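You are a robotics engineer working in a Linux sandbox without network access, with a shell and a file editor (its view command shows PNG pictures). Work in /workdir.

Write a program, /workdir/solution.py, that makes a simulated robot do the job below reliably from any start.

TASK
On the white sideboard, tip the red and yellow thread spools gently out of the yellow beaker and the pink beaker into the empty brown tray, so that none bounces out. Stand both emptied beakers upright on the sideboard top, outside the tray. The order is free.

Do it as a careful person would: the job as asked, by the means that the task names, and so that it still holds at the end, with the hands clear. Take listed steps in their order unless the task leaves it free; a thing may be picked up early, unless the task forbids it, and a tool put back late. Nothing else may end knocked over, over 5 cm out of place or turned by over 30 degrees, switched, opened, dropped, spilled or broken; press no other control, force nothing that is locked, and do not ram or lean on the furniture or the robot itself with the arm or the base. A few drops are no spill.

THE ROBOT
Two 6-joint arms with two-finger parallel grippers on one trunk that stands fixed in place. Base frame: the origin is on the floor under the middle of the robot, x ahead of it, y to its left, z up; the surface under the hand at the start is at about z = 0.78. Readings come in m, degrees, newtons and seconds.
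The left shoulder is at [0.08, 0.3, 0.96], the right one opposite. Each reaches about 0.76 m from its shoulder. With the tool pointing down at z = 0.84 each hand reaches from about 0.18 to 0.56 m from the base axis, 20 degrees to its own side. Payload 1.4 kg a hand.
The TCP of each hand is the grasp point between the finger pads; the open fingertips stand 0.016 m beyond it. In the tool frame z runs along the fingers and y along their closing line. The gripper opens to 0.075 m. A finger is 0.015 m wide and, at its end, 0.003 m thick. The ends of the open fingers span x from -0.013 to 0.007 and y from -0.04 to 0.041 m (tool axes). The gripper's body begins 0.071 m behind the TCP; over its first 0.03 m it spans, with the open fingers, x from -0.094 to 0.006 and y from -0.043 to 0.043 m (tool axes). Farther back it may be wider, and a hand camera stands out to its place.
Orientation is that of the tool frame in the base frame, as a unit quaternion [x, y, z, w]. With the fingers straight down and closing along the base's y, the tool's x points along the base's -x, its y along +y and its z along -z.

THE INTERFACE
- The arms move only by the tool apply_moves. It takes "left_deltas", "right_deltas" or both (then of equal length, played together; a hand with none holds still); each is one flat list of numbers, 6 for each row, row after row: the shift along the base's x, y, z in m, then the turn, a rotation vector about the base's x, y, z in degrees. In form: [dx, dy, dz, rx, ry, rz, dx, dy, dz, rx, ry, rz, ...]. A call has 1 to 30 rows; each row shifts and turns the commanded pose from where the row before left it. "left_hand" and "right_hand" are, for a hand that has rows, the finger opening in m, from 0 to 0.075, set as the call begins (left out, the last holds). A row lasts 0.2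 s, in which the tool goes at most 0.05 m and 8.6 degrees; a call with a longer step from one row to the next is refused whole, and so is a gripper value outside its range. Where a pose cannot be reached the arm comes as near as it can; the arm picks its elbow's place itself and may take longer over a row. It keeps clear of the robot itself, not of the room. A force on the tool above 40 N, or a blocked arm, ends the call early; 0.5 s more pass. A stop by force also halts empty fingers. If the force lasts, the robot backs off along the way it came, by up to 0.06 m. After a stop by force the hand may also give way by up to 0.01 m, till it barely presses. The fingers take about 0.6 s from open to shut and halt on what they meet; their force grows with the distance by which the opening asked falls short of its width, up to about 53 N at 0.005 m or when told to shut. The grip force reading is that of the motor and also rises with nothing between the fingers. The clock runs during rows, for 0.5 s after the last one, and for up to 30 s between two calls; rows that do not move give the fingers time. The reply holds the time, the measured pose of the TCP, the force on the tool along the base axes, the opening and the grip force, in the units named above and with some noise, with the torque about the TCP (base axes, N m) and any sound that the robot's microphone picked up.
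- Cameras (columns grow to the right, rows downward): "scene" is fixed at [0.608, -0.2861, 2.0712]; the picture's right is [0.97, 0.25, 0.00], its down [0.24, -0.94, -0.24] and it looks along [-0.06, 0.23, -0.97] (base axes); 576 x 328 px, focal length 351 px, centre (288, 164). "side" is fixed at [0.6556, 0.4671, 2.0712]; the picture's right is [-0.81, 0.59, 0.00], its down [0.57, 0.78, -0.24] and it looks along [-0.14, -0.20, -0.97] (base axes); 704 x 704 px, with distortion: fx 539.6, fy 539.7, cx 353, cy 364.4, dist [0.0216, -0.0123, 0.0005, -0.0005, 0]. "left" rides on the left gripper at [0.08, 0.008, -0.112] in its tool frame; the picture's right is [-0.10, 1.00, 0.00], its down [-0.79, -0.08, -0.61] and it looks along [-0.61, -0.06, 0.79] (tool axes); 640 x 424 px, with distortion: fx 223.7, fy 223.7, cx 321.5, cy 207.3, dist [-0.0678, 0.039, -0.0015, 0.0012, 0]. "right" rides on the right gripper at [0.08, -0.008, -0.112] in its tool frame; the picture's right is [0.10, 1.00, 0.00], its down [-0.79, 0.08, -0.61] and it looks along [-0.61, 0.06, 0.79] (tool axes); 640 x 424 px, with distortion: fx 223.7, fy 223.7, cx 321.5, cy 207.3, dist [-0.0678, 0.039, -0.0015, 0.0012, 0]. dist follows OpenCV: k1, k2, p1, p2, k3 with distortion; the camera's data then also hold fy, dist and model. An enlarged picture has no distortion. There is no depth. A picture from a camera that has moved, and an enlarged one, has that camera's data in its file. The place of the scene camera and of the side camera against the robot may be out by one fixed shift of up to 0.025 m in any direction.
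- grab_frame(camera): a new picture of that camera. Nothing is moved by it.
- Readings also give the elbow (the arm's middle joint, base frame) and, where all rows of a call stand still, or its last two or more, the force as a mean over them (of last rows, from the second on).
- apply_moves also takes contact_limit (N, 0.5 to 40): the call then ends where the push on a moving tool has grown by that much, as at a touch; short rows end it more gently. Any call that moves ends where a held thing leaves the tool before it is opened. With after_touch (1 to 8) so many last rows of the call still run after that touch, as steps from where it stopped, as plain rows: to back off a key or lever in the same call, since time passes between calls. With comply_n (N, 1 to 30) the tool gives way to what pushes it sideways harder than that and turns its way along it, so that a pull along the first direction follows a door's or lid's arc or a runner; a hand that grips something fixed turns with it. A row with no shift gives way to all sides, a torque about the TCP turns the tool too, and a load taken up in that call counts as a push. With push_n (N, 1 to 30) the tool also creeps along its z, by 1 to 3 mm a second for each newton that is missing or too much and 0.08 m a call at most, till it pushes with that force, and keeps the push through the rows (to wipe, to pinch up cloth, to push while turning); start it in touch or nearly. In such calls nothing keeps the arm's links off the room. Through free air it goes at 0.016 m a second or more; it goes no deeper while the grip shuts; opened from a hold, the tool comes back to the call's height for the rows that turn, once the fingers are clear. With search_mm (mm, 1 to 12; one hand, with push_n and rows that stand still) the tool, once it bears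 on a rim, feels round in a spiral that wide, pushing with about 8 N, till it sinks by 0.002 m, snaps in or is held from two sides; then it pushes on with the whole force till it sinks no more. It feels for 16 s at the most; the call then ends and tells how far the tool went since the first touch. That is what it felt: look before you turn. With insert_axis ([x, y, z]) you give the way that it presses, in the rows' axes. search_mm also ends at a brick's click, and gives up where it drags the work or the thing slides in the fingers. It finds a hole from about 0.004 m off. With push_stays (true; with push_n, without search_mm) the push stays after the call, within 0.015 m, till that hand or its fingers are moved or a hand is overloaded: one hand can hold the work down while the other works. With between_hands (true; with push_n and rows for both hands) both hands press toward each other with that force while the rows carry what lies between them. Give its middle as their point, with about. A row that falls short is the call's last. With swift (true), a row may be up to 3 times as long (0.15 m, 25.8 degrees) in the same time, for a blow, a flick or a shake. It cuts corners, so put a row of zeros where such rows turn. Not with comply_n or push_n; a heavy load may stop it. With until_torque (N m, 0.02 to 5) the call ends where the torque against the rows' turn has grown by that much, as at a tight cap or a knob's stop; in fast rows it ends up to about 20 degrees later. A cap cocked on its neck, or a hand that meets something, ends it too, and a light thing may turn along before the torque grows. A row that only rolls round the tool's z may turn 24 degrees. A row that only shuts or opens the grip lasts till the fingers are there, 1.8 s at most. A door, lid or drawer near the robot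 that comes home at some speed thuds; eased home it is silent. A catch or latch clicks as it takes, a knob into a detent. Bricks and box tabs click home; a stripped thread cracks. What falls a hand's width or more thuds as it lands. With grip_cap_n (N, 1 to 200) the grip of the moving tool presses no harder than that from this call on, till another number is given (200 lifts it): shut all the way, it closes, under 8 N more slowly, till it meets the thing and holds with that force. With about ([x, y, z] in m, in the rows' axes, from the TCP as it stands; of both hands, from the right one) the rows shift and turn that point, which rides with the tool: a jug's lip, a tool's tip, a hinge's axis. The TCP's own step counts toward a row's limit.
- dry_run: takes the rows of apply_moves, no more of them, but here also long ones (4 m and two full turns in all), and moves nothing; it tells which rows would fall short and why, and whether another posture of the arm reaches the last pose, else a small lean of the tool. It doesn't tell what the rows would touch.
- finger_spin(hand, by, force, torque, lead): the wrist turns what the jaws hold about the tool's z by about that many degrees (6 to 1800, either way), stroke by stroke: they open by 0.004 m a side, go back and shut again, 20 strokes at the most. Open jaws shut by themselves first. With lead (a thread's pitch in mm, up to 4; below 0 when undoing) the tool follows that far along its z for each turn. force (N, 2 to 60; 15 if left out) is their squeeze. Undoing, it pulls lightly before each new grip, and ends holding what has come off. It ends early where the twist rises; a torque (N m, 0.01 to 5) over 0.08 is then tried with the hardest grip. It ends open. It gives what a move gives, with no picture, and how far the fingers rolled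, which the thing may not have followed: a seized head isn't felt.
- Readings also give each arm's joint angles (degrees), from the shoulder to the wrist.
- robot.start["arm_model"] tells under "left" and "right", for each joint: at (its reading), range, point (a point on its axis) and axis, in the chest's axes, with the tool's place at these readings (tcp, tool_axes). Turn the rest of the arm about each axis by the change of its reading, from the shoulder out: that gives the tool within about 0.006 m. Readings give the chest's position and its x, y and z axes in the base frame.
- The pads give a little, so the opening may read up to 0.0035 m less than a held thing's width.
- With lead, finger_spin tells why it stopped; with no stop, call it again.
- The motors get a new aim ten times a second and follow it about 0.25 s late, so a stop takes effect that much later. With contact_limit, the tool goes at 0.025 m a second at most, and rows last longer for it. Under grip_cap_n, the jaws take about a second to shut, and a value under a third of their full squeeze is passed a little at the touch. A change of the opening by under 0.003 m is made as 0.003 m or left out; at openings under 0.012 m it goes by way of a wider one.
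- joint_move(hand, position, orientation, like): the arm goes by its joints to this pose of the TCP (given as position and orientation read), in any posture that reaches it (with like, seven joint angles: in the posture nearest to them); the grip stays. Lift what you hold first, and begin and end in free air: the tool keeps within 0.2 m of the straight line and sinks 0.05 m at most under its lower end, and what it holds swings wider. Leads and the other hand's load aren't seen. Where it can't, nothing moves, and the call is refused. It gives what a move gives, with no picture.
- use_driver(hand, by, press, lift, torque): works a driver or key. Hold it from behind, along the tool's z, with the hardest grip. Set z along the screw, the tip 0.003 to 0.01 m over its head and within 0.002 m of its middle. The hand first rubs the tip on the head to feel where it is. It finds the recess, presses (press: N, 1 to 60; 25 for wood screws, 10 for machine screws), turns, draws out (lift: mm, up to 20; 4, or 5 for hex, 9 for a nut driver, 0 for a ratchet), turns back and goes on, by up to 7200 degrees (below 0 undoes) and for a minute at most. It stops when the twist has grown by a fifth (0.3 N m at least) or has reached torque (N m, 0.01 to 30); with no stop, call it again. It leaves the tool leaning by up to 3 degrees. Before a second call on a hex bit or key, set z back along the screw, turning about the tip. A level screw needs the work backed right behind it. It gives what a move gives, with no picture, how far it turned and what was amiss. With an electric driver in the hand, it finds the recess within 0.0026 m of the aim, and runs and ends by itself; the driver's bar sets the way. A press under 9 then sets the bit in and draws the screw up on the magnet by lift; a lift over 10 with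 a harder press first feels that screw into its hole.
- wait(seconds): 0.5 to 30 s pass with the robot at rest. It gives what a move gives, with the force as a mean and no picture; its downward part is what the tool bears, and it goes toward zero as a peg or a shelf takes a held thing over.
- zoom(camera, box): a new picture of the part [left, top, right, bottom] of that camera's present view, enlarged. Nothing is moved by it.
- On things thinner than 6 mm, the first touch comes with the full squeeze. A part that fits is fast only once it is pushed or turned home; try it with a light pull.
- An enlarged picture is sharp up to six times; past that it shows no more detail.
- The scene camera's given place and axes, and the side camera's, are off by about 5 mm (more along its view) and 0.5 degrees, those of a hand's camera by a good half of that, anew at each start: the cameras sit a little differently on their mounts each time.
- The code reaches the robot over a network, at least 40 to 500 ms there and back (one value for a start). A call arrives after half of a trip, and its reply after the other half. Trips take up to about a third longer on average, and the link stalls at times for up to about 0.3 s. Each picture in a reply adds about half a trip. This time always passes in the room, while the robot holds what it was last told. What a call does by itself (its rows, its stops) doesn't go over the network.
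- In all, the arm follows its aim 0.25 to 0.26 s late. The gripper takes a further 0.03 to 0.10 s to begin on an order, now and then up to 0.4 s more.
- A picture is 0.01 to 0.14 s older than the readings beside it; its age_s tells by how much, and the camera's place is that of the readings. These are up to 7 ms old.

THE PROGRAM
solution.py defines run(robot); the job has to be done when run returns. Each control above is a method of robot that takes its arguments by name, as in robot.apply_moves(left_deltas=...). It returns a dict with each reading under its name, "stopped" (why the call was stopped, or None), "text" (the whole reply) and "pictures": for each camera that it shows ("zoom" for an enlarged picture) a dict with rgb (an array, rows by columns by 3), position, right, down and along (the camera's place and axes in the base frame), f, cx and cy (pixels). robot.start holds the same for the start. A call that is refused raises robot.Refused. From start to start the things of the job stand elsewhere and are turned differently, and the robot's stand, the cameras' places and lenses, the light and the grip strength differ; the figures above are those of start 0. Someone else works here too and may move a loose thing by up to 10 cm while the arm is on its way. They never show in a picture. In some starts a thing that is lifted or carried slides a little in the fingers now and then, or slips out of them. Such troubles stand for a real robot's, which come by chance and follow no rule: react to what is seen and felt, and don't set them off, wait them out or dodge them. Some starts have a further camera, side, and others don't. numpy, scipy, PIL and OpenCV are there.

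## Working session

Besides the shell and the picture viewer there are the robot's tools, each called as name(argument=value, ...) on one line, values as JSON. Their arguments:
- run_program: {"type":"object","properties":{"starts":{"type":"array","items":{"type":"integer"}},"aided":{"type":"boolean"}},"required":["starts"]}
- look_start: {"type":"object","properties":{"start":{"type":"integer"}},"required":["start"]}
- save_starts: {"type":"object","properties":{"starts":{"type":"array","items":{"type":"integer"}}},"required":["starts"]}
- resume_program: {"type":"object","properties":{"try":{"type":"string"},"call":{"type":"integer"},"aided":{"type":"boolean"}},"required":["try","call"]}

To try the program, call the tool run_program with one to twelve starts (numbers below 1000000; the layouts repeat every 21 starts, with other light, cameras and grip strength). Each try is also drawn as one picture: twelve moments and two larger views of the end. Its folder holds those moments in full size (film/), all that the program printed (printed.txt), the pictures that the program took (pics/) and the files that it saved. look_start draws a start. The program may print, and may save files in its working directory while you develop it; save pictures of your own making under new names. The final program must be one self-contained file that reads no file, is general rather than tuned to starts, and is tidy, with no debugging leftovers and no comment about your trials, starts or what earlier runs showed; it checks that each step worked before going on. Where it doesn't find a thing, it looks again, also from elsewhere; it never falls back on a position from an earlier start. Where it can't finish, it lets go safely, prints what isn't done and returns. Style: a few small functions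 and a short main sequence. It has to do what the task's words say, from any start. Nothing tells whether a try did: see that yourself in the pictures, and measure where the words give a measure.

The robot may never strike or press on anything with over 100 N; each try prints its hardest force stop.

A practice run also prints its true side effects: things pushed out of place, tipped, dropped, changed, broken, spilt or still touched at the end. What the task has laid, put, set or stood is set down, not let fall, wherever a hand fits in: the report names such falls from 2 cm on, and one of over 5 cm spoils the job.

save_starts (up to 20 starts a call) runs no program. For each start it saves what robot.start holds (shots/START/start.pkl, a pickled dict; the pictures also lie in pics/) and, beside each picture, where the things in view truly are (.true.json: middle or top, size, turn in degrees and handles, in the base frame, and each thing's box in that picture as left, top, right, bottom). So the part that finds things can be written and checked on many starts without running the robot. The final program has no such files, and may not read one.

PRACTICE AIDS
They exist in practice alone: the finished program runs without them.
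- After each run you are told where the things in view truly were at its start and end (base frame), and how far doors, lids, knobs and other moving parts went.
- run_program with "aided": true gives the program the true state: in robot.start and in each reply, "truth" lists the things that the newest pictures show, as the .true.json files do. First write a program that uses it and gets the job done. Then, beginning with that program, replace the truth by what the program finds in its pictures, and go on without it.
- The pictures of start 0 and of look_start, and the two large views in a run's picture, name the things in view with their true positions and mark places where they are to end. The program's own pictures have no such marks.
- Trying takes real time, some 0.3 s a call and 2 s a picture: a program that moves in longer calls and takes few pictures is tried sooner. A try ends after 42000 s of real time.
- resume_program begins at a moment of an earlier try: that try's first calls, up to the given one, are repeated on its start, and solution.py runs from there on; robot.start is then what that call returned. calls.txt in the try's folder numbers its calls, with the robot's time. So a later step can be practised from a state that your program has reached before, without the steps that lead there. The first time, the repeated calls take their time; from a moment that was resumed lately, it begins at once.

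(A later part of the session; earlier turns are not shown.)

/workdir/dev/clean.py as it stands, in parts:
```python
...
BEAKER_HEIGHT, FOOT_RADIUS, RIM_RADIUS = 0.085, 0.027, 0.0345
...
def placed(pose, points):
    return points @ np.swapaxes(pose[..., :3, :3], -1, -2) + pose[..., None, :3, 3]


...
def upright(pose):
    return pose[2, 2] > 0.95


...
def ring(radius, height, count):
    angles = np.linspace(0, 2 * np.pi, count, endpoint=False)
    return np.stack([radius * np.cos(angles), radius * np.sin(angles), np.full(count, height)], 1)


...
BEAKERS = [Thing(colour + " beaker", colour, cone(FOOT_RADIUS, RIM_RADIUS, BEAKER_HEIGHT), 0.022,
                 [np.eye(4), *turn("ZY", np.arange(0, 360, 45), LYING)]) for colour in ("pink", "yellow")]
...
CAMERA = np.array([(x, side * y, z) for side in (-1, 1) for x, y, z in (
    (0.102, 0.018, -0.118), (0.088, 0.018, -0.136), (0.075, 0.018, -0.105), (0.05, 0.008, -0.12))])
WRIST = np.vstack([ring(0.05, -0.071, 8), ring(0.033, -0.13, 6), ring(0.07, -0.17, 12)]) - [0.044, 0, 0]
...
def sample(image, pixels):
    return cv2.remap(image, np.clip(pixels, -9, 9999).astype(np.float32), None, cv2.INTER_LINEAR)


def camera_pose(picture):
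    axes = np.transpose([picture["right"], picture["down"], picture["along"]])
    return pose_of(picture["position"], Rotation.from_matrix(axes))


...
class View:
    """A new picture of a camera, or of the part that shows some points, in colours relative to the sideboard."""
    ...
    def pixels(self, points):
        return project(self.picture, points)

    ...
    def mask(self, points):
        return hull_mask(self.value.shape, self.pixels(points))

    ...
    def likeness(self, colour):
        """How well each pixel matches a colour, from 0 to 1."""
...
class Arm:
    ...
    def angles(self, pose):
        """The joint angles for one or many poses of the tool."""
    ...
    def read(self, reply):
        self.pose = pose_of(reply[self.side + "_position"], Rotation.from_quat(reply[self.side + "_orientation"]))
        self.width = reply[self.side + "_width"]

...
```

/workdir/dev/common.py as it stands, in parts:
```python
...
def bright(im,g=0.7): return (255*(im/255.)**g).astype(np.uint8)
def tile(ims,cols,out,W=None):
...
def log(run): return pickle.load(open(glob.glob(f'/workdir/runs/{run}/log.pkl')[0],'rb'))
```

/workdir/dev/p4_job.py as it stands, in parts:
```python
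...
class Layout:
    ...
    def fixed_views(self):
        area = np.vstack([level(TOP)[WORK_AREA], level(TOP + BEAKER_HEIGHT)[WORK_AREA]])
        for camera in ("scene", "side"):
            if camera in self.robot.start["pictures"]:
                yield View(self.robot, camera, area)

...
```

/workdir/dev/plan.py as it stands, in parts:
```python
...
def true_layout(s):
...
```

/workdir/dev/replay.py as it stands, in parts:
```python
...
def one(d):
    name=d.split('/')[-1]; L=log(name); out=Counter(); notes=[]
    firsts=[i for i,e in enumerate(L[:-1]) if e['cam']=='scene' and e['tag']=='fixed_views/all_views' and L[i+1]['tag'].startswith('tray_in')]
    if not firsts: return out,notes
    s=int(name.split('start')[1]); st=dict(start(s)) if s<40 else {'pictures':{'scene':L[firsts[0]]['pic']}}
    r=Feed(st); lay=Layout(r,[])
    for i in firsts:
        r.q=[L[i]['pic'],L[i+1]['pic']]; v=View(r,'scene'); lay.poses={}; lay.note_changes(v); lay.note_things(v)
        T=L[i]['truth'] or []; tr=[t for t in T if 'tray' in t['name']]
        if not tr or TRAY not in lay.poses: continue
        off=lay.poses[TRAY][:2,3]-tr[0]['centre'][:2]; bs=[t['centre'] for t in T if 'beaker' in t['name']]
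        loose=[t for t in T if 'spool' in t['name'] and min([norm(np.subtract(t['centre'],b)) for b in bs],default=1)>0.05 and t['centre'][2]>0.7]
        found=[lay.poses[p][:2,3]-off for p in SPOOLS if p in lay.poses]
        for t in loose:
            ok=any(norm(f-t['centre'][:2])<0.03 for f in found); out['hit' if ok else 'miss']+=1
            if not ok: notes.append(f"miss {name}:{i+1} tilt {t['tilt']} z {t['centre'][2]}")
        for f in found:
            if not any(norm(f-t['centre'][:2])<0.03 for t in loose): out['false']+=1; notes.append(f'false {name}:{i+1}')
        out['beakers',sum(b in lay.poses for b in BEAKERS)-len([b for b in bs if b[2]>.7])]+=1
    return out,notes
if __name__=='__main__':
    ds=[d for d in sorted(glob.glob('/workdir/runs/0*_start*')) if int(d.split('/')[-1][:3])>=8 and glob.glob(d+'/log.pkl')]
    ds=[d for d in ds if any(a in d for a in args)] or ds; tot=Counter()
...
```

run_program(starts=[43,50,45,47,51,39], aided=true)

```text
start 43: the program ran to its end; ended at 348 s after 144 calls; force stops 0; side effects: none; picture: runs/021_start43/film.png
truly, at the start (base frame, m): plastic beaker middle [0.47, -0.25, 0.823], turned 0.0 degrees; catch-all tray middle [0.482, 0.039, 0.8], turned 88.0 degrees; thread spool middle [0.47, -0.25, 0.809], turned 0.0 degrees; sideboard top top [0.602, 0.045, 0.78], turned -90.0 degrees; plastic beaker middle [0.47, 0.25, 0.823], turned 0.0 degrees; thread spool middle [0.47, 0.25, 0.809], turned 0.0 degrees; toothbrush middle [0.401, 0.41, 0.787], turned -30.0 degrees; hand sanitiser bottle middle [0.36, -0.495, 0.83], turned -60.0 degrees; hand wipes pack middle [0.455, 0.52, 0.85], turned -15.0 degrees; baby oil bottle middle [0.55, -0.47, 0.868], turned 0.0 degrees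; baby wipes pack middle [0.455, 0.52, 0.807], turned 160.0 degrees; sticky notes pack middle [0.441, 0.08, 0.795], turned 178.0 degrees; carved money toad middle [0.685, 0.35, 0.845], turned 0.0 degrees; cotton pads pack middle [0.645, 0.462, 0.825], turned -5.0 degrees; tape roll middle [0.66, 0.15, 0.792], turned 0.0 degrees; card wallet case middle [0.68, -0.47, 0.791], turned 0.0 degrees
truly, at the end (base frame, m): plastic beaker middle [0.488, -0.247, 0.823], turned -10.0 degrees; catch-all tray middle [0.482, 0.038, 0.8], turned 88.0 degrees; thread spool middle [0.457, 0.023, 0.798], turned 70.0 degrees; sideboard top top [0.602, 0.045, 0.78], turned -90.0 degrees; plastic beaker middle [0.489, 0.271, 0.823], turned -5.0 degrees; thread spool middle [0.562, 0.008, 0.798], turned -6.0 degrees; hand sanitiser bottle middle [0.36, -0.495, 0.83], turned -60.0 degrees; ballpoint pen middle [0.4, 0.637, 0.784], turned 5.0 degrees; hand wipes pack middle [0.455, 0.52, 0.85], turned -15.0 degrees; toothbrush middle [0.401, 0.41, 0.787], turned -30.0 degrees; baby wipes pack middle [0.455, 0.52, 0.807], turned 160.0 degrees
truly, parts that move: sideboard near door turns from 0 (shut) to 100 (open) degrees: 0 at the start, 0 to 0 on the way, 0 at the end; sideboard top drawer slides from 0 (shut) to 363 (open) mm: 0 at the start, 0 to 0 on the way, 0 at the end; sideboard second drawer slides from 0 (shut) to 363 (open) mm: 0 at the start, 0 to 0 on the way, 0 at the end
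staged drop
Done: both spools are in the tray, both beakers stand.

start 50: the program ran to its end; ended at 319 s after 147 calls; force stops 0; side effects: none; picture: runs/021_start50/film.png
truly, at the start (base frame, m): plastic beaker middle [0.47, -0.25, 0.823], turned 0.0 degrees; catch-all tray middle [0.475, -0.049, 0.8], turned 90.0 degrees; thread spool middle [0.47, -0.25, 0.809], turned 0.0 degrees; sideboard top top [0.602, 0.045, 0.78], turned -90.0 degrees; plastic beaker middle [0.47, 0.25, 0.823], turned 0.0 degrees; thread spool middle [0.47, 0.25, 0.809], turned 0.0 degrees; toothbrush middle [0.401, 0.41, 0.787], turned -30.0 degrees; hand sanitiser bottle middle [0.36, -0.495, 0.83], turned -60.0 degrees; hand wipes pack middle [0.455, 0.52, 0.85], turned -15.0 degrees; baby oil bottle middle [0.55, -0.47, 0.868], turned 0.0 degrees; baby wipes pack middle [0.455, 0.52, 0.807], turned 160.0 degrees; carved money toad middle [0.685, 0.35, 0.845], turned 0.0 degrees; cotton pads pack middle [0.645, 0.462, 0.825], turned -5.0 degrees; sticky notes pack middle [0.433, -0.009, 0.795], turned -180.0 degrees; tape roll middle [0.66, 0.15, 0.792], turned 0.0 degrees; card wallet case middle [0.68, -0.47, 0.791], turned 0.0 degrees
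truly, at the end (base frame, m): plastic beaker middle [0.476, -0.272, 0.823], turned -3.0 degrees; catch-all tray middle [0.475, -0.049, 0.8], turned 90.0 degrees; thread spool middle [0.414, -0.065, 0.808], turned -51.0 degrees; sideboard top top [0.602, 0.045, 0.78], turned -90.0 degrees; plastic beaker middle [0.493, 0.258, 0.823], turned 124.0 degrees; thread spool middle [0.539, -0.105, 0.798], turned -48.0 degrees; hand sanitiser bottle middle [0.36, -0.495, 0.83], turned -60.0 degrees; ballpoint pen middle [0.4, 0.637, 0.784], turned 5.0 degrees; hand wipes pack middle [0.455, 0.52, 0.85], turned -15.0 degrees; toothbrush middle [0.401, 0.41, 0.787], turned -30.0 degrees; baby wipes pack middle [0.455, 0.52, 0.807], turned 160.0 degrees
truly, parts that move: sideboard near door turns from 0 (shut) to 100 (open) degrees: 0 at the start, 0 to 0 on the way, 0 at the end; sideboard top drawer slides from 0 (shut) to 363 (open) mm: 0 at the start, 0 to 0 on the way, 0 at the end
staged drop
Done: both spools are in the tray, both beakers stand.

start 45: the program ran to its end; ended at 296 s after 197 calls; force stops 0; side effects: beaker tipped; beaker was dropped, not set down; picture: runs/021_start45/film.png
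truly, at the start (base frame, m): plastic beaker middle [0.47, -0.25, 0.823], turned 0.0 degrees; catch-all tray middle [0.497, -0.081, 0.8], turned 5.0 degrees; thread spool middle [0.47, -0.25, 0.809], turned 0.0 degrees; sideboard top top [0.602, 0.045, 0.78], turned -90.0 degrees; plastic beaker middle [0.47, 0.25, 0.823], turned 0.0 degrees; thread spool middle [0.47, 0.25, 0.809], turned 0.0 degrees; toothbrush middle [0.401, 0.41, 0.787], turned -30.0 degrees; hand sanitiser bottle middle [0.36, -0.495, 0.83], turned -60.0 degrees; hand wipes pack middle [0.455, 0.52, 0.85], turned -15.0 degrees; baby oil bottle middle [0.55, -0.47, 0.868], turned 0.0 degrees; baby wipes pack middle [0.455, 0.52, 0.807], turned 160.0 degrees; carved money toad middle [0.685, 0.35, 0.845], turned 0.0 degrees; cotton pads pack middle [0.645, 0.462, 0.825], turned -5.0 degrees; sticky notes pack middle [0.533, -0.035, 0.795], turned 95.0 degrees; tape roll middle [0.66, 0.15, 0.792], turned 0.0 degrees; card wallet case middle [0.68, -0.47, 0.791], turned 0.0 degrees
truly, at the end (base frame, m): plastic beaker middle [0.384, -0.242, 0.81], turned 75.0 degrees; catch-all tray middle [0.497, -0.081, 0.8], turned 5.0 degrees; thread spool middle [0.386, -0.241, 0.798], turned -94.0 degrees; sideboard top top [0.602, 0.045, 0.78], turned -90.0 degrees; plastic beaker middle [0.48, 0.246, 0.823], turned -3.0 degrees; thread spool middle [0.495, -0.15, 0.798], turned -25.0 degrees; hand sanitiser bottle middle [0.36, -0.495, 0.83], turned -60.0 degrees; sticky notes pack middle [0.533, -0.036, 0.795], turned 95.0 degrees; ballpoint pen middle [0.4, 0.637, 0.784], turned 5.0 degrees; baby oil bottle middle [0.55, -0.47, 0.868], turned 0.0 degrees; hand wipes pack middle [0.455, 0.52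, 0.85], turned -15.0 degrees; toothbrush middle [0.401, 0.41, 0.787], turned -30.0 degrees; baby wipes pack middle [0.455, 0.52, 0.807], turned 160.0 degrees
truly, parts that move: sideboard near door turns from 0 (shut) to 100 (open) degrees: 0 at the start, 0 to 0 on the way, 0 at the end; sideboard top drawer slides from 0 (shut) to 363 (open) mm: 0 at the start, 0 to 0 on the way, 0 at the end; sideboard second drawer slides from 0 (shut) to 363 (open) mm: 0 at the start, 0 to 0 on the way, 0 at the end
the right arm was stopped: out of reach
the right arm was stopped: out of reach
the right arm was stopped: out of reach
the right arm was stopped: out of reach
the right arm was stopped: out of reach
the right arm was stopped: out of reach
the right arm was stopped: out of reach
the right arm was stopped: out of reach
the right arm was stopped: out of reach
the right arm was stopped: out of reach
the right arm was stopped: out of reach
the right arm was stopped: out of reach
the right arm was stopped: out of reach
the right arm was stopped: out of reach
the right arm was stopped: out of reach
the right arm was stopped: out of reach
the right arm was stopped: out of reach
the right arm was stopped: out of reach
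the right arm was stopped: out of reach
the right arm was stopped: out of reach
the right arm was stopped: out of reach
the right arm was stopped: out of reach
the right arm was stopped: out of reach
the right arm was stopped: out of reach
the right arm was stopped: out of reach
the right arm was stopped: out of reach
the right arm was stopped: out of reach
the right arm was stopped: out of reach
the right arm was stopped: out of reach
the right arm was stopped: out of reach
the right arm was stopped: out of reach
the right arm was stopped: out of reach
the right arm was stopped: out of reach
the right arm was stopped: out of reach
the right arm was stopped: out of reach
the right arm was stopped: out of reach
the right arm was stopped: out of reach
the right arm was stopped: out of reach
the right arm was stopped: out of reach
the right arm was stopped: out of reach
the right arm was stopped: out of reach
the right arm was stopped: out of reach
the right arm was stopped: out of reach
the right arm was stopped: out of reach
the right arm was stopped: out of reach
the right arm was stopped: out of reach
the right arm was stopped: out of reach
the right arm was stopped: out of reach
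the right arm was stopped: out of reach
the right arm was stopped: out of reach
the right arm was stopped: out of reach
the right arm was stopped: out of reach
the right arm was stopped: out of reach
the right arm was stopped: out of reach
the right arm was stopped: out of reach
the right arm was stopped: out of reach
the right arm was stopped: out of reach
the right arm was stopped: out of reach
the right arm was stopped: out of reach
the right arm was stopped: out of reach
Not done: the red spool was not seen in the tray; the yellow beaker was not seen standing beside it

start 47: the program ran to its end; ended at 354 s after 143 calls; force stops 0; side effects: none; picture: runs/021_start47/film.png
truly, at the start (base frame, m): plastic beaker middle [0.52, -0.3, 0.823], turned 0.0 degrees; catch-all tray middle [0.518, -0.083, 0.8], turned -79.0 degrees; thread spool middle [0.52, -0.3, 0.809], turned 0.0 degrees; sideboard top top [0.652, -0.005, 0.78], turned -90.0 degrees; plastic beaker middle [0.52, 0.2, 0.823], turned 0.0 degrees; thread spool middle [0.52, 0.2, 0.809], turned 0.0 degrees; hand sanitiser bottle middle [0.41, -0.545, 0.83], turned -60.0 degrees; toothbrush middle [0.451, 0.36, 0.787], turned -30.0 degrees; hand wipes pack middle [0.505, 0.47, 0.85], turned -15.0 degrees; baby wipes pack middle [0.505, 0.47, 0.807], turned 160.0 degrees; baby oil bottle middle [0.6, -0.52, 0.868], turned 0.0 degrees; ballpoint pen middle [0.45, 0.587, 0.784], turned 5.0 degrees; cotton pads pack middle [0.695, 0.412, 0.825], turned -5.0 degrees; carved money toad middle [0.735, 0.3, 0.845], turned 0.0 degrees; tape roll middle [0.71, 0.1, 0.792], turned 0.0 degrees; sideboard far door middle [0.403, 0.405, 0.48], turned to 0.0 degrees (shut 0.0, open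 100.0)
truly, at the end (base frame, m): plastic beaker middle [0.533, -0.311, 0.823], turned -27.0 degrees; catch-all tray middle [0.518, -0.082, 0.8], turned -79.0 degrees; thread spool middle [0.472, -0.034, 0.798], turned -153.0 degrees; sideboard top top [0.652, -0.005, 0.78], turned -90.0 degrees; plastic beaker middle [0.528, 0.198, 0.823], turned 0.0 degrees; thread spool middle [0.428, 0.017, 0.798], turned -122.0 degrees; hand sanitiser bottle middle [0.41, -0.545, 0.83], turned -60.0 degrees; ballpoint pen middle [0.45, 0.587, 0.784], turned 5.0 degrees
truly, parts that move: sideboard far door turns from 0 (shut) to 100 (open) degrees: 0 at the start, 0 to 0 on the way, 0 at the end; sideboard near door turns from 0 (shut) to 100 (open) degrees: 0 at the start, 0 to 0 on the way, 0 at the end; sideboard top drawer slides from 0 (shut) to 363 (open) mm: 0 at the start, 0 to 0 on the way, 0 at the end; sideboard second drawer slides from 0 (shut) to 363 (open) mm: 0 at the start, 0 to 0 on the way, 0 at the end
staged drop
Done: both spools are in the tray, both beakers stand.

start 51: the program ran to its end; ended at 432 s after 172 calls; force stops 0; side effects: none; picture: runs/021_start51/film.png
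truly, at the start (base frame, m): plastic beaker middle [0.52, -0.25, 0.823], turned 0.0 degrees; catch-all tray middle [0.508, -0.029, 0.8], turned 109.0 degrees; thread spool middle [0.52, -0.25, 0.809], turned 0.0 degrees; sideboard top top [0.652, 0.045, 0.78], turned -90.0 degrees; plastic beaker middle [0.52, 0.25, 0.823], turned 0.0 degrees; thread spool middle [0.52, 0.25, 0.809], turned 0.0 degrees; toothbrush middle [0.451, 0.41, 0.787], turned -30.0 degrees; hand sanitiser bottle middle [0.41, -0.495, 0.83], turned -60.0 degrees; hand wipes pack middle [0.505, 0.52, 0.85], turned -15.0 degrees; baby wipes pack middle [0.505, 0.52, 0.807], turned 160.0 degrees; baby oil bottle middle [0.6, -0.47, 0.868], turned 0.0 degrees; sticky notes pack middle [0.455, -0.004, 0.795], turned -161.0 degrees; cotton pads pack middle [0.695, 0.462, 0.825], turned -5.0 degrees; carved money toad middle [0.735, 0.35, 0.845], turned 0.0 degrees; ballpoint pen middle [0.45, 0.637, 0.784], turned 5.0 degrees; tape roll middle [0.71, 0.15, 0.792], turned 0.0 degrees
truly, at the end (base frame, m): plastic beaker middle [0.541, -0.264, 0.823], turned -1.0 degrees; catch-all tray middle [0.508, -0.029, 0.8], turned 109.0 degrees; thread spool middle [0.507, -0.009, 0.819], turned -165.0 degrees; sideboard top top [0.652, 0.045, 0.78], turned -90.0 degrees; plastic beaker middle [0.523, 0.266, 0.823], turned -110.0 degrees; thread spool middle [0.531, 0.271, 0.809], turned -11.0 degrees; hand sanitiser bottle middle [0.41, -0.495, 0.83], turned -60.0 degrees; ballpoint pen middle [0.45, 0.637, 0.784], turned 5.0 degrees; hand wipes pack middle [0.505, 0.52, 0.85], turned -15.0 degrees; toothbrush middle [0.451, 0.41, 0.787], turned -30.0 degrees; baby wipes pack middle [0.505, 0.52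, 0.807], turned 160.0 degrees
truly, parts that move: sideboard near door turns from 0 (shut) to 100 (open) degrees: 0 at the start, 0 to 0 on the way, 0 at the end; sideboard top drawer slides from 0 (shut) to 363 (open) mm: 0 at the start, 0 to 0 on the way, 0 at the end; sideboard far door turns from 0 (shut) to 100 (open) degrees: 0 at the start, 0 to 0 on the way, 0 at the end
staged drop
the pink beaker has moved as the hand came near
Done: both spools are in the tray, both beakers stand.

start 39: the program ran to its end; ended at 297 s after 141 calls; force stops 0; side effects: none; picture: runs/021_start39/film.png
truly, at the start (base frame, m): plastic beaker middle [0.52, -0.25, 0.823], turned 0.0 degrees; catch-all tray middle [0.537, -0.012, 0.8], turned -86.0 degrees; thread spool middle [0.52, -0.25, 0.809], turned 0.0 degrees; sideboard top top [0.652, 0.045, 0.78], turned -90.0 degrees; plastic beaker middle [0.52, 0.25, 0.823], turned 0.0 degrees; thread spool middle [0.52, 0.25, 0.809], turned 0.0 degrees; toothbrush middle [0.451, 0.41, 0.787], turned -30.0 degrees; hand sanitiser bottle middle [0.41, -0.495, 0.83], turned -60.0 degrees; hand wipes pack middle [0.505, 0.52, 0.85], turned -15.0 degrees; baby wipes pack middle [0.505, 0.52, 0.807], turned 160.0 degrees; baby oil bottle middle [0.6, -0.47, 0.868], turned 0.0 degrees; sticky notes pack middle [0.582, -0.049, 0.795], turned 4.0 degrees; cotton pads pack middle [0.695, 0.462, 0.825], turned -5.0 degrees; carved money toad middle [0.735, 0.35, 0.845], turned 0.0 degrees; ballpoint pen middle [0.45, 0.637, 0.784], turned 5.0 degrees; tape roll middle [0.71, 0.15, 0.792], turned 0.0 degrees
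truly, at the end (base frame, m): plastic beaker middle [0.525, -0.257, 0.823], turned 90.0 degrees; catch-all tray middle [0.537, -0.012, 0.8], turned -86.0 degrees; thread spool middle [0.543, -0.118, 0.798], turned 88.0 degrees; sideboard top top [0.652, 0.045, 0.78], turned -90.0 degrees; plastic beaker middle [0.531, 0.249, 0.823], turned 0.0 degrees; thread spool middle [0.605, 0.099, 0.798], turned 177.0 degrees; hand sanitiser bottle middle [0.41, -0.495, 0.83], turned -60.0 degrees; ballpoint pen middle [0.45, 0.637, 0.784], turned 5.0 degrees; toothbrush middle [0.451, 0.41, 0.787], turned -30.0 degrees; hand wipes pack middle [0.505, 0.52, 0.85], turned -15.0 degrees; baby wipes pack middle [0.505, 0.52, 0.807], turned 160.0 degrees
truly, parts that move: sideboard near door turns from 0 (shut) to 100 (open) degrees: 0 at the start, 0 to 0 on the way, 0 at the end; sideboard top drawer slides from 0 (shut) to 363 (open) mm: 0 at the start, 0 to 0 on the way, 0 at the end; sideboard second drawer slides from 0 (shut) to 363 (open) mm: 0 at the start, 0 to 0 on the way, 0 at the end
staged drop
Done: both spools are in the tray, both beakers stand.
```

```bash
cd /workdir/dev && grep -v "^ *tip\|fixed_views\|spool end\|tray_in\|glide\|all_views" ../runs/021_start45/log.txt | cut -c1-300 | grep -m1 -B12 -A16 SHORT; echo; grep -v "spool end 0.[0-7]\|glide\|fixed_views.*\(tray\|beaker\)\|tray_in.*tray" ../runs/021_start51/log.txt | cut -c1-170 | grep -A200 STAGED | grep -v "look/take"
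```

```text
  held [-2, 0, 0] [1, 0] w 0.0655
pour c 63
  plan at [408, -14] head -70 lip [31, 26, 34, 45, 56] slack 19
  STAGED drop [('plastic beaker', [384, -242, 810], 86), ('thread spool', [386, -241, 798], 91), ('plastic beaker', [480, 246, 823], 0), ('thread spool', [495, -150, 798], 90)]
  TROUBLE in pour staged drop
  TROUBLE in empty staged drop
let_go c 67
let_go c 67
raise_fallen yellow beaker c 73
  #22 c75 right look/examine yellow beaker 1.03 [377, -240, 814] tilt 82 err [-7, 2, 4] true tilt 86
take yellow beaker c 75
  #23 c77 right look/take yellow beaker 1.00 [378, -239, 809] tilt 83 err [-6, 3, -1] true tilt 86
  STOP SHORT call 78 ["right hand out of reach, approached as far as the arm can: row 5 (row 5: the arm would meet the robot's body; short by 0.005 m and 0.0 degrees)"]
  TROUBLE in take the right arm was stopped: out of reach
  TROUBLE in raise_fallen the right arm was stopped: out of reach
let_go c 78
let_go c 78
raise_fallen yellow beaker c 82
  #26 c84 right look/examine yellow beaker 1.05 [377, -240, 814] tilt 82 err [-7, 2, 4] true tilt 86
take yellow beaker c 84
  #27 c86 right look/take yellow beaker 1.01 [378, -239, 810] tilt 83 err [-6, 3, 0] true tilt 86
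  STOP SHORT call 87 ["right hand out of reach, approached as far as the arm can: row 5 (row 5: the arm would meet the robot's body; short by 0.007 m and 0.0 degrees)"]
  TROUBLE in take the right arm was stopped: out of reach
  TROUBLE in raise_fallen the right arm was stopped: out of reach
let_go c 87
let_go c 87
  STOP SHORT call 89 ["right hand out of reach, approached as far as the arm can: row 2 (row 2: the arm would meet the robot's body; short by 0.013 m and 3.0 degrees)"]
  STOP SHORT call 90 ["right hand out of reach, approached as far as the arm can: row 1 (row 1: the arm would meet the robot's body; short by 0.008 m and 0.0 degrees)"]
let_go c 90

  STAGED drop [('plastic beaker', [520, -250, 823], 0), ('thread spool', [520, -250, 809], 0), ('plastic beaker', [455, 241, 810], 86), ('thread spool', [456, 245, 797], 
  TROUBLE in pour staged drop
  TROUBLE in empty staged drop
let_go c 24
let_go c 28
raise_fallen pink beaker c 30
  #10 c32 left look/examine pink beaker 0.96 [452, 250, 820] tilt 85 err [-3, 9, 10] true tilt 86
take pink beaker c 32
  TROUBLE in take the pink beaker has moved as the hand came near
  TROUBLE in raise_fallen the pink beaker has moved as the hand came near
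let_go c 39
let_go c 41
raise_fallen pink beaker c 43
  #16 c45 left look/examine pink beaker 0.86 [469, 255, 819] tilt 84 err [-3, 10, 9] true tilt 86
take pink beaker c 45
  #20 c56 left look/check pink beaker 1.01 [460, 259, 887] tilt 85 err [-6, 2, 6] true tilt 84
  held [19, 4, 19] [-82, 2] w 0.0649
put c 57
  #22 c59 left look/check pink beaker 1.02 [507, 259, 896] tilt 0 err [7, -7, 8] true tilt 4
  held [18, 4, 19] [-82, 1] w 0.0649
  STOP call 63 stopped in row 10 (left hand): the force on the tool changed by as much as was asked; the commanded pose now lies on the row's line, as far along as the to
  lowered 19 force [-0.4, 0.6, 0.5] w 0.0646
empty pink beaker c 69
sight_tray pink beaker c 69
  plan at [509, -90] head 50 lip [40, 50, 59, 69, 78] slack 14
  #25 c72 left look/sight_tray brown tray 0.97 [505, -34, 803] tilt 2 err [-3, -5, 3] true tilt 0
  plan at [473, -114] head 50 lip [34, 41, 50, 60, 70] slack 5
  #26 c74 left look/examine pink beaker 1.03 [505, 276, 831] tilt 2 err [-3, 10, 8] true tilt 0
take pink beaker c 74
  #30 c85 left look/check pink beaker 0.85 [502, 277, 894] tilt 1 err [-3, 5, 5] true tilt 2
  held [-1, 6, -3] [1, 2] w 0.0649
pour c 85
  plan at [509, -102] head 50 lip [38, 46, 56, 66, 75] slack 11
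  #31 c87 left look/check pink beaker 0.95 [486, -127, 886] tilt 78 err [-9, -6, 7] true tilt 77
  held [-1, 5, -3] [2, 0] w 0.0649
  plan at [509, -102] head 50 lip [38, 46, 56, 65, 75] slack 18
  tip 104 true 101 lag -1,-1,-2 off [2, -2, -5] spool (18, 106) f [-5.8, 2.8, 0.3]
  tip 110 true 107 lag 0,0,-2 off [3, -1, -5] spool (18, 112) f [-0.4, -0.4, -0.8]
  tip 116 true 113 lag 0,0,-3 off [3, -3, -6] spool (17, 118) f [-4.0, 0.3, -0.1]
  tip 122 true 119 lag 0,-1,-1 off [2, -3, -3] spool (17, 124) f [-7.3, 1.1, -0.1]
  tip 128 true 125 lag 0,0,-1 off [2, -3, -3] spool (17, 130) f [1.6, -0.5, 0.1]
put c 100
  #34 c102 left look/check pink beaker 0.86 [504, 273, 894] tilt 2 err [-3, 3, 4] true tilt 1
  held [-1, 6, -4] [4, 1] w 0.0649
  STOP call 106 stopped in row 15 (left hand): the force on the tool changed by as much as was asked; the commanded pose now lies on the row's line, as far along as the t
  lowered 28 force [0.2, -0.3, -1.4] w 0.0649
  #39 c115 left look/all_views brown tray 0.99 [512, -30, 806] tilt 1 err [4, -1, 6] true tilt 0
  #40 c117 left look/all_views brown tray 0.89 [514, -22, 794] tilt 1 err [6, 7, -6] true tilt 0
  #41 c120 right look/all_views brown tray 0.98 [512, -7, 809] tilt 4 err [4, 22, 9] true tilt 0
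  #42 c122 right look/all_views brown tray 0.69 [590, -42, 798] tilt 8 err [82, -13, -2] true tilt 0
empty yellow beaker c 123
sight_tray yellow beaker c 123
  plan at [563, -126] head 130 lip [31, 26, 32, 43, 54] slack 10
  #43 c126 right look/sight_tray brown tray 0.87 [511, -14, 806] tilt 3 err [3, 15, 6] true tilt 0
  plan at [563, -126] head 130 lip [31, 26, 32, 43, 54] slack 9
  #44 c128 right look/examine yellow beaker 0.99 [528, -241, 834] tilt 4 err [8, 9, 11] true tilt 0
take yellow beaker c 128
  #48 c139 right look/check yellow beaker 0.92 [516, -249, 908] tilt 3 err [-1, 2, 17] true tilt 1
  held [-1, 0, -2] [0, 0] w 0.0666
pour c 139
  plan at [563, -126] head 130 lip [31, 26, 35, 46, 57] slack 11
  #49 c142 right look/check yellow beaker 0.80 [572, -137, 883] tilt 76 err [-4, 6, -1] true tilt 79
  held [-2, 0, -2] [-1, 0] w 0.0666
  plan at [563, -126] head 130 lip [31, 28, 38, 49, 69] slack 10
  tip 104 true 104 lag 3,1,8 off [9, 9, 14] spool (18, 110) f [0.3, 0.7, 0.7]
  tip 110 true 110 lag 0,0,0 off [7, 9, 26] spool (17, 116) f [0.3, -0.9, -0.3]
  tip 116 true 117 lag 1,0,2 off [10, 10, 29] spool (147, 93) f [2.9, 1.8, 0.8]
  tip 122 true 122 lag 0,0,2 off [9, 11, 30] spool (150, 93) f [-3.9, -6.0, 0.4]
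  tip 128 true 128 lag 0,-1,0 off [10, 10, 29] spool (159, 93) f [-4.3, -5.9, 0.4]
put c 156
  #52 c158 right look/check yellow beaker 0.93 [526, -263, 911] tilt 1 err [1, 0, 15] true tilt 5
  held [-1, 0, -2] [0, 0] w 0.0666
  STOP call 162 stopped in row 15 (right hand): the force on the tool changed by as much as was asked; the commanded pose now lies on the row's line, as far along as the 
  lowered 26 force [0.3, 0.3, -0.2] w 0.0666
  #54 c167 scene tray_in/note_things red spool 0.75 [506, -20, 793] tilt 90 err [-1, -11, -26] true tilt 93
  #57 c171 left look/all_views brown tray 0.96 [513, -29, 806] tilt 1 err [5, 0, 6] true tilt 0
  #57 c171 left look/all_views spool end 0.83 [520, 7, 815] tilt 1 err [13, 16, -4] true tilt 93
```

```bash
cd /workdir/dev && grep SHORT ../runs/021_start45/log.txt | cut -c1-30,85-330 | head -12; grep SHORT ../runs/021_start45/log.txt | cut -c1-30,85-330 | tail -3; cat > lim.py <<'EOF'
import sys; sys.argv=['x']
exec(open('plan.py').read().split("if __name__")[0])
np.set_printoptions(precision=3,suppress=True)
for run,i,side,s in (('021_start45',22,1,24),('021_start45',23,1,24),('021_start45',27,1,24)):
    arms,lay=true_layout(s); arm=arms[side]; e=log(run)[i]; P=camera_pose(e['pic'])@inv(arm.mount)
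    print(arm.angles(P), P[:3], placed(P,CAMERA).mean(0),placed(P,WRIST).min(0))
EOF
python3 lim.py
```

```text
  STOP SHORT call 78 ["right hw 5 (row 5: the arm would meet the robot's body; short by 0.005 m and 0.0 degrees)"]
  STOP SHORT call 87 ["right hw 5 (row 5: the arm would meet the robot's body; short by 0.007 m and 0.0 degrees)"]
  STOP SHORT call 89 ["right hw 2 (row 2: the arm would meet the robot's body; short by 0.013 m and 3.0 degrees)"]
  STOP SHORT call 90 ["right hw 1 (row 1: the arm would meet the robot's body; short by 0.008 m and 0.0 degrees)"]
  STOP SHORT call 91 ["right hw 1 (row 1: the arm would meet the robot's body; short by 0.012 m and 0.0 degrees)"]
  STOP SHORT call 92 ["right hw 1 (row 1: the arm would meet the robot's body; short by 0.008 m and 0.0 degrees)"]
  STOP SHORT call 93 ["right hw 1 (row 1: the arm would meet the robot's body; short by 0.008 m and 0.0 degrees)"]
  STOP SHORT call 94 ["right hw 1 (row 1: the arm would meet the robot's body; short by 0.012 m and 0.0 degrees)"]
  STOP SHORT call 95 ["right hw 1 (row 1: the arm would meet the robot's body; short by 0.008 m and 0.0 degrees)"]
  STOP SHORT call 96 ["right hw 1 (row 1: the arm would meet the robot's body; short by 0.007 m and 0.0 degrees)"]
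  STOP SHORT call 97 ["right hw 1 (row 1: the arm would meet the robot's body; short by 0.012 m and 0.0 degrees)"]
  STOP SHORT call 98 ["right hw 1 (row 1: the arm would meet the robot's body; short by 0.007 m and 0.0 degrees)"]
  STOP SHORT call 195 ["right ow 1 (row 1: the arm would meet the robot's body; short by 0.005 m and 0.0 degrees)"]
  STOP SHORT call 196 ["right ow 1 (row 1: the arm would meet the robot's body; short by 0.012 m and 0.0 degrees)"]
  STOP SHORT call 197 ["right ow 1 (row 1: the arm would meet the robot's body; short by 0.005 m and 0.0 degrees)"]
[  11.655 -120.312  117.34    62.658    0.063   -0.14 ] [[-0.845 -0.205  0.494  0.277]
 [-0.177  0.979  0.103 -0.255]
 [-0.505 -0.    -0.863  0.971]] [ 0.151 -0.281  1.035] [ 0.171 -0.333  1.03 ]
[  26.737 -128.091  143.661   30.312  -21.037   20.052] [[-0.67   0.035  0.742  0.289]
 [ 0.021  0.999 -0.028 -0.235]
 [-0.742 -0.003 -0.67   0.903]] [ 0.148 -0.23   0.925] [ 0.146 -0.302  0.946]
[  25.216 -128.659  144.02    30.236  -19.432   18.845] [[-0.673  0.028  0.739  0.289]
 [ 0.02   1.    -0.02  -0.238]
 [-0.739  0.001 -0.674  0.902]] [ 0.147 -0.234  0.924] [ 0.146 -0.306  0.945]
```

View /workdir/runs/021_start45/film.png

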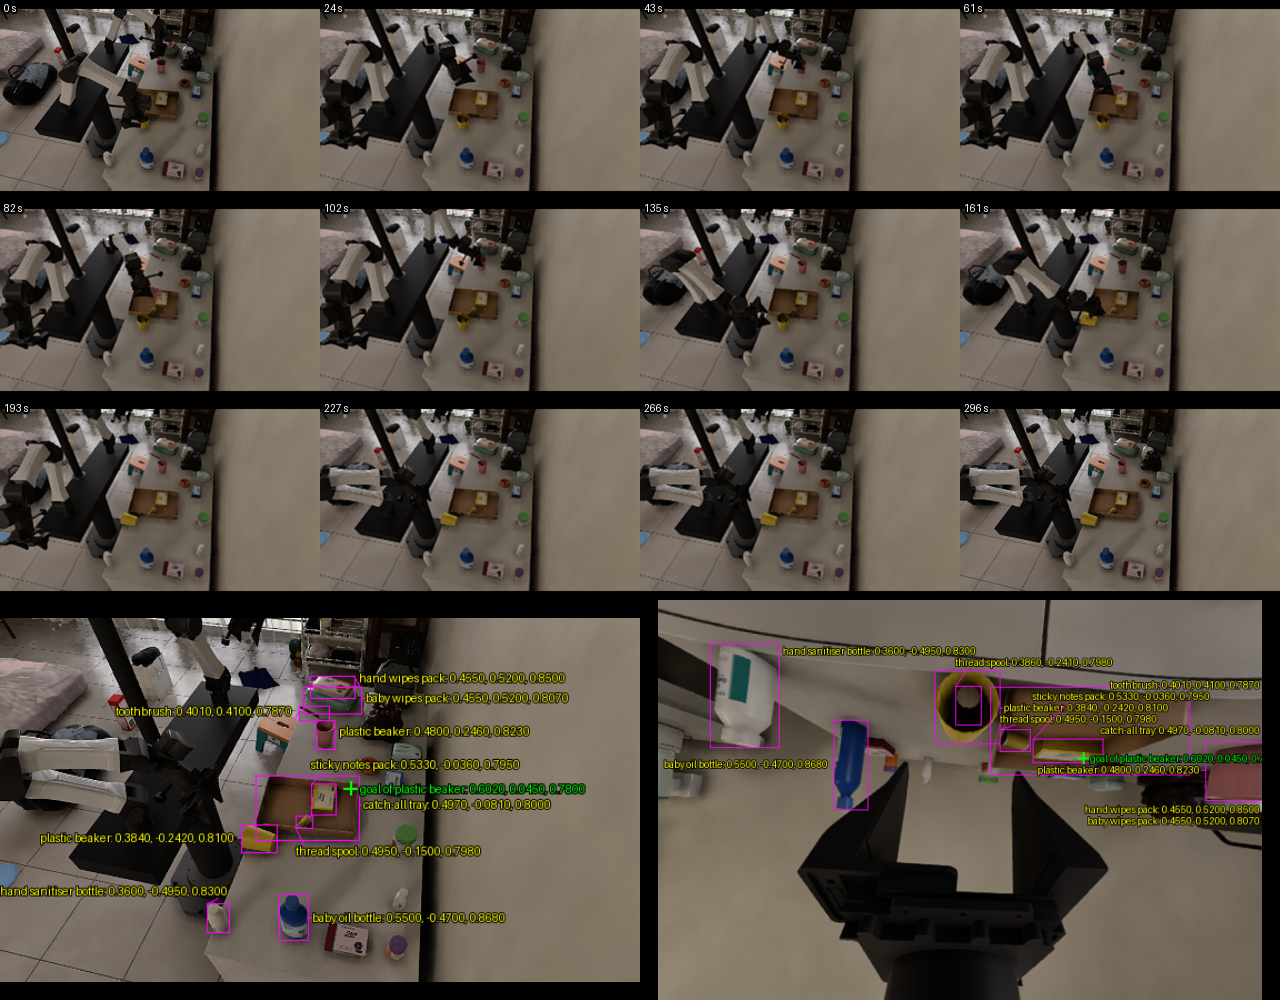

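```bash
cd /workdir/dev && cat > mouth.py <<'EOF'
import sys; sys.argv=['x']
exec(open('plan.py').read().split("if __name__")[0])
class Fake:
    def __init__(s,pic,cam): s.pic=pic; s.start={'pictures':{cam:pic}}
    def zoom(s,**k): return {'pictures':{'zoom':s.pic}}
D=[]
for d in sorted(glob.glob('/workdir/runs/0*_start*')):
    name=d.split('/')[-1]
    if int(name[:3])<8 or not glob.glob(d+'/log.pkl'): continue
    L=log(name); ids=[i for i,e in enumerate(L) if e['cam'] in('scene','side') and e['tag']=='fixed_views/all_views']
    for i in sorted(set(ids[:3]+ids[-2:])):
        e=L[i]; v=None
        for b in BEAKERS:
            for n,p,sc in e['fits']:
                if n==b.name and p is not None and upright(p):
                    T=e['truth']; tb=[t for t in T if 'beaker' in t['name']]
                    if not tb: continue
                    t=min(tb,key=lambda t:norm(p[:3,3]-t['centre'])); sp=[x for x in T if 'spool' in x['name'] and norm(np.subtract(x['centre'],t['centre']))<0.035]
                    v=v or View(Fake(e['pic'],e['cam']),e['cam']); rim=placed(p,ring(RIM_RADIUS,BEAKER_HEIGHT/2,32)); px=v.pixels(rim); c=px.mean(0); r=np.ptp(px,axis=0).max()*0.65
                    g=np.stack(np.meshgrid(np.linspace(-r,r,48),np.linspace(-r,r,48)),-1)+c
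                    D.append(dict(name=f'{name}:{i}',col=b.colour,full=bool(sp),tilt=sp[0]['tilt'] if sp else -1,rgb=sample(e['pic']['rgb'],g),sat=sample(v.saturation,g),val=sample(v.value,g),lik=sample(v.likeness(b.colour),g),
                        m=sample(v.mask(placed(p,ring(0.027,BEAKER_HEIGHT/2,32))).astype(np.float32),g)>.5,px=r/0.65))
pickle.dump(D,open('mouth.pkl','wb')); print(len(D),Counter((d['col'],d['full']) for d in D),np.percentile([d['px'] for d in D],[0,50,100]))
rng=np.random.default_rng(0); ims=[]
for col in ('pink','yellow'):
    for full in (True,False):
        x=[d for d in D if d['col']==col and d['full']==full]; x=[x[k] for k in rng.permutation(len(x))]; x.sort(key=lambda d:-(3<d['tilt']<170)); x=x[:8]+x[-12:]
        ims+=[bright(d['rgb'],.6) for d in x]
tile(ims,20,'t.png',W=72)
EOF
python3 mouth.py
```

```text
492 Counter({('yellow', True): 184, ('pink', False): 159, ('pink', True): 83, ('yellow', False): 66}) [19.93438417 24.53269263 60.31447014]
```

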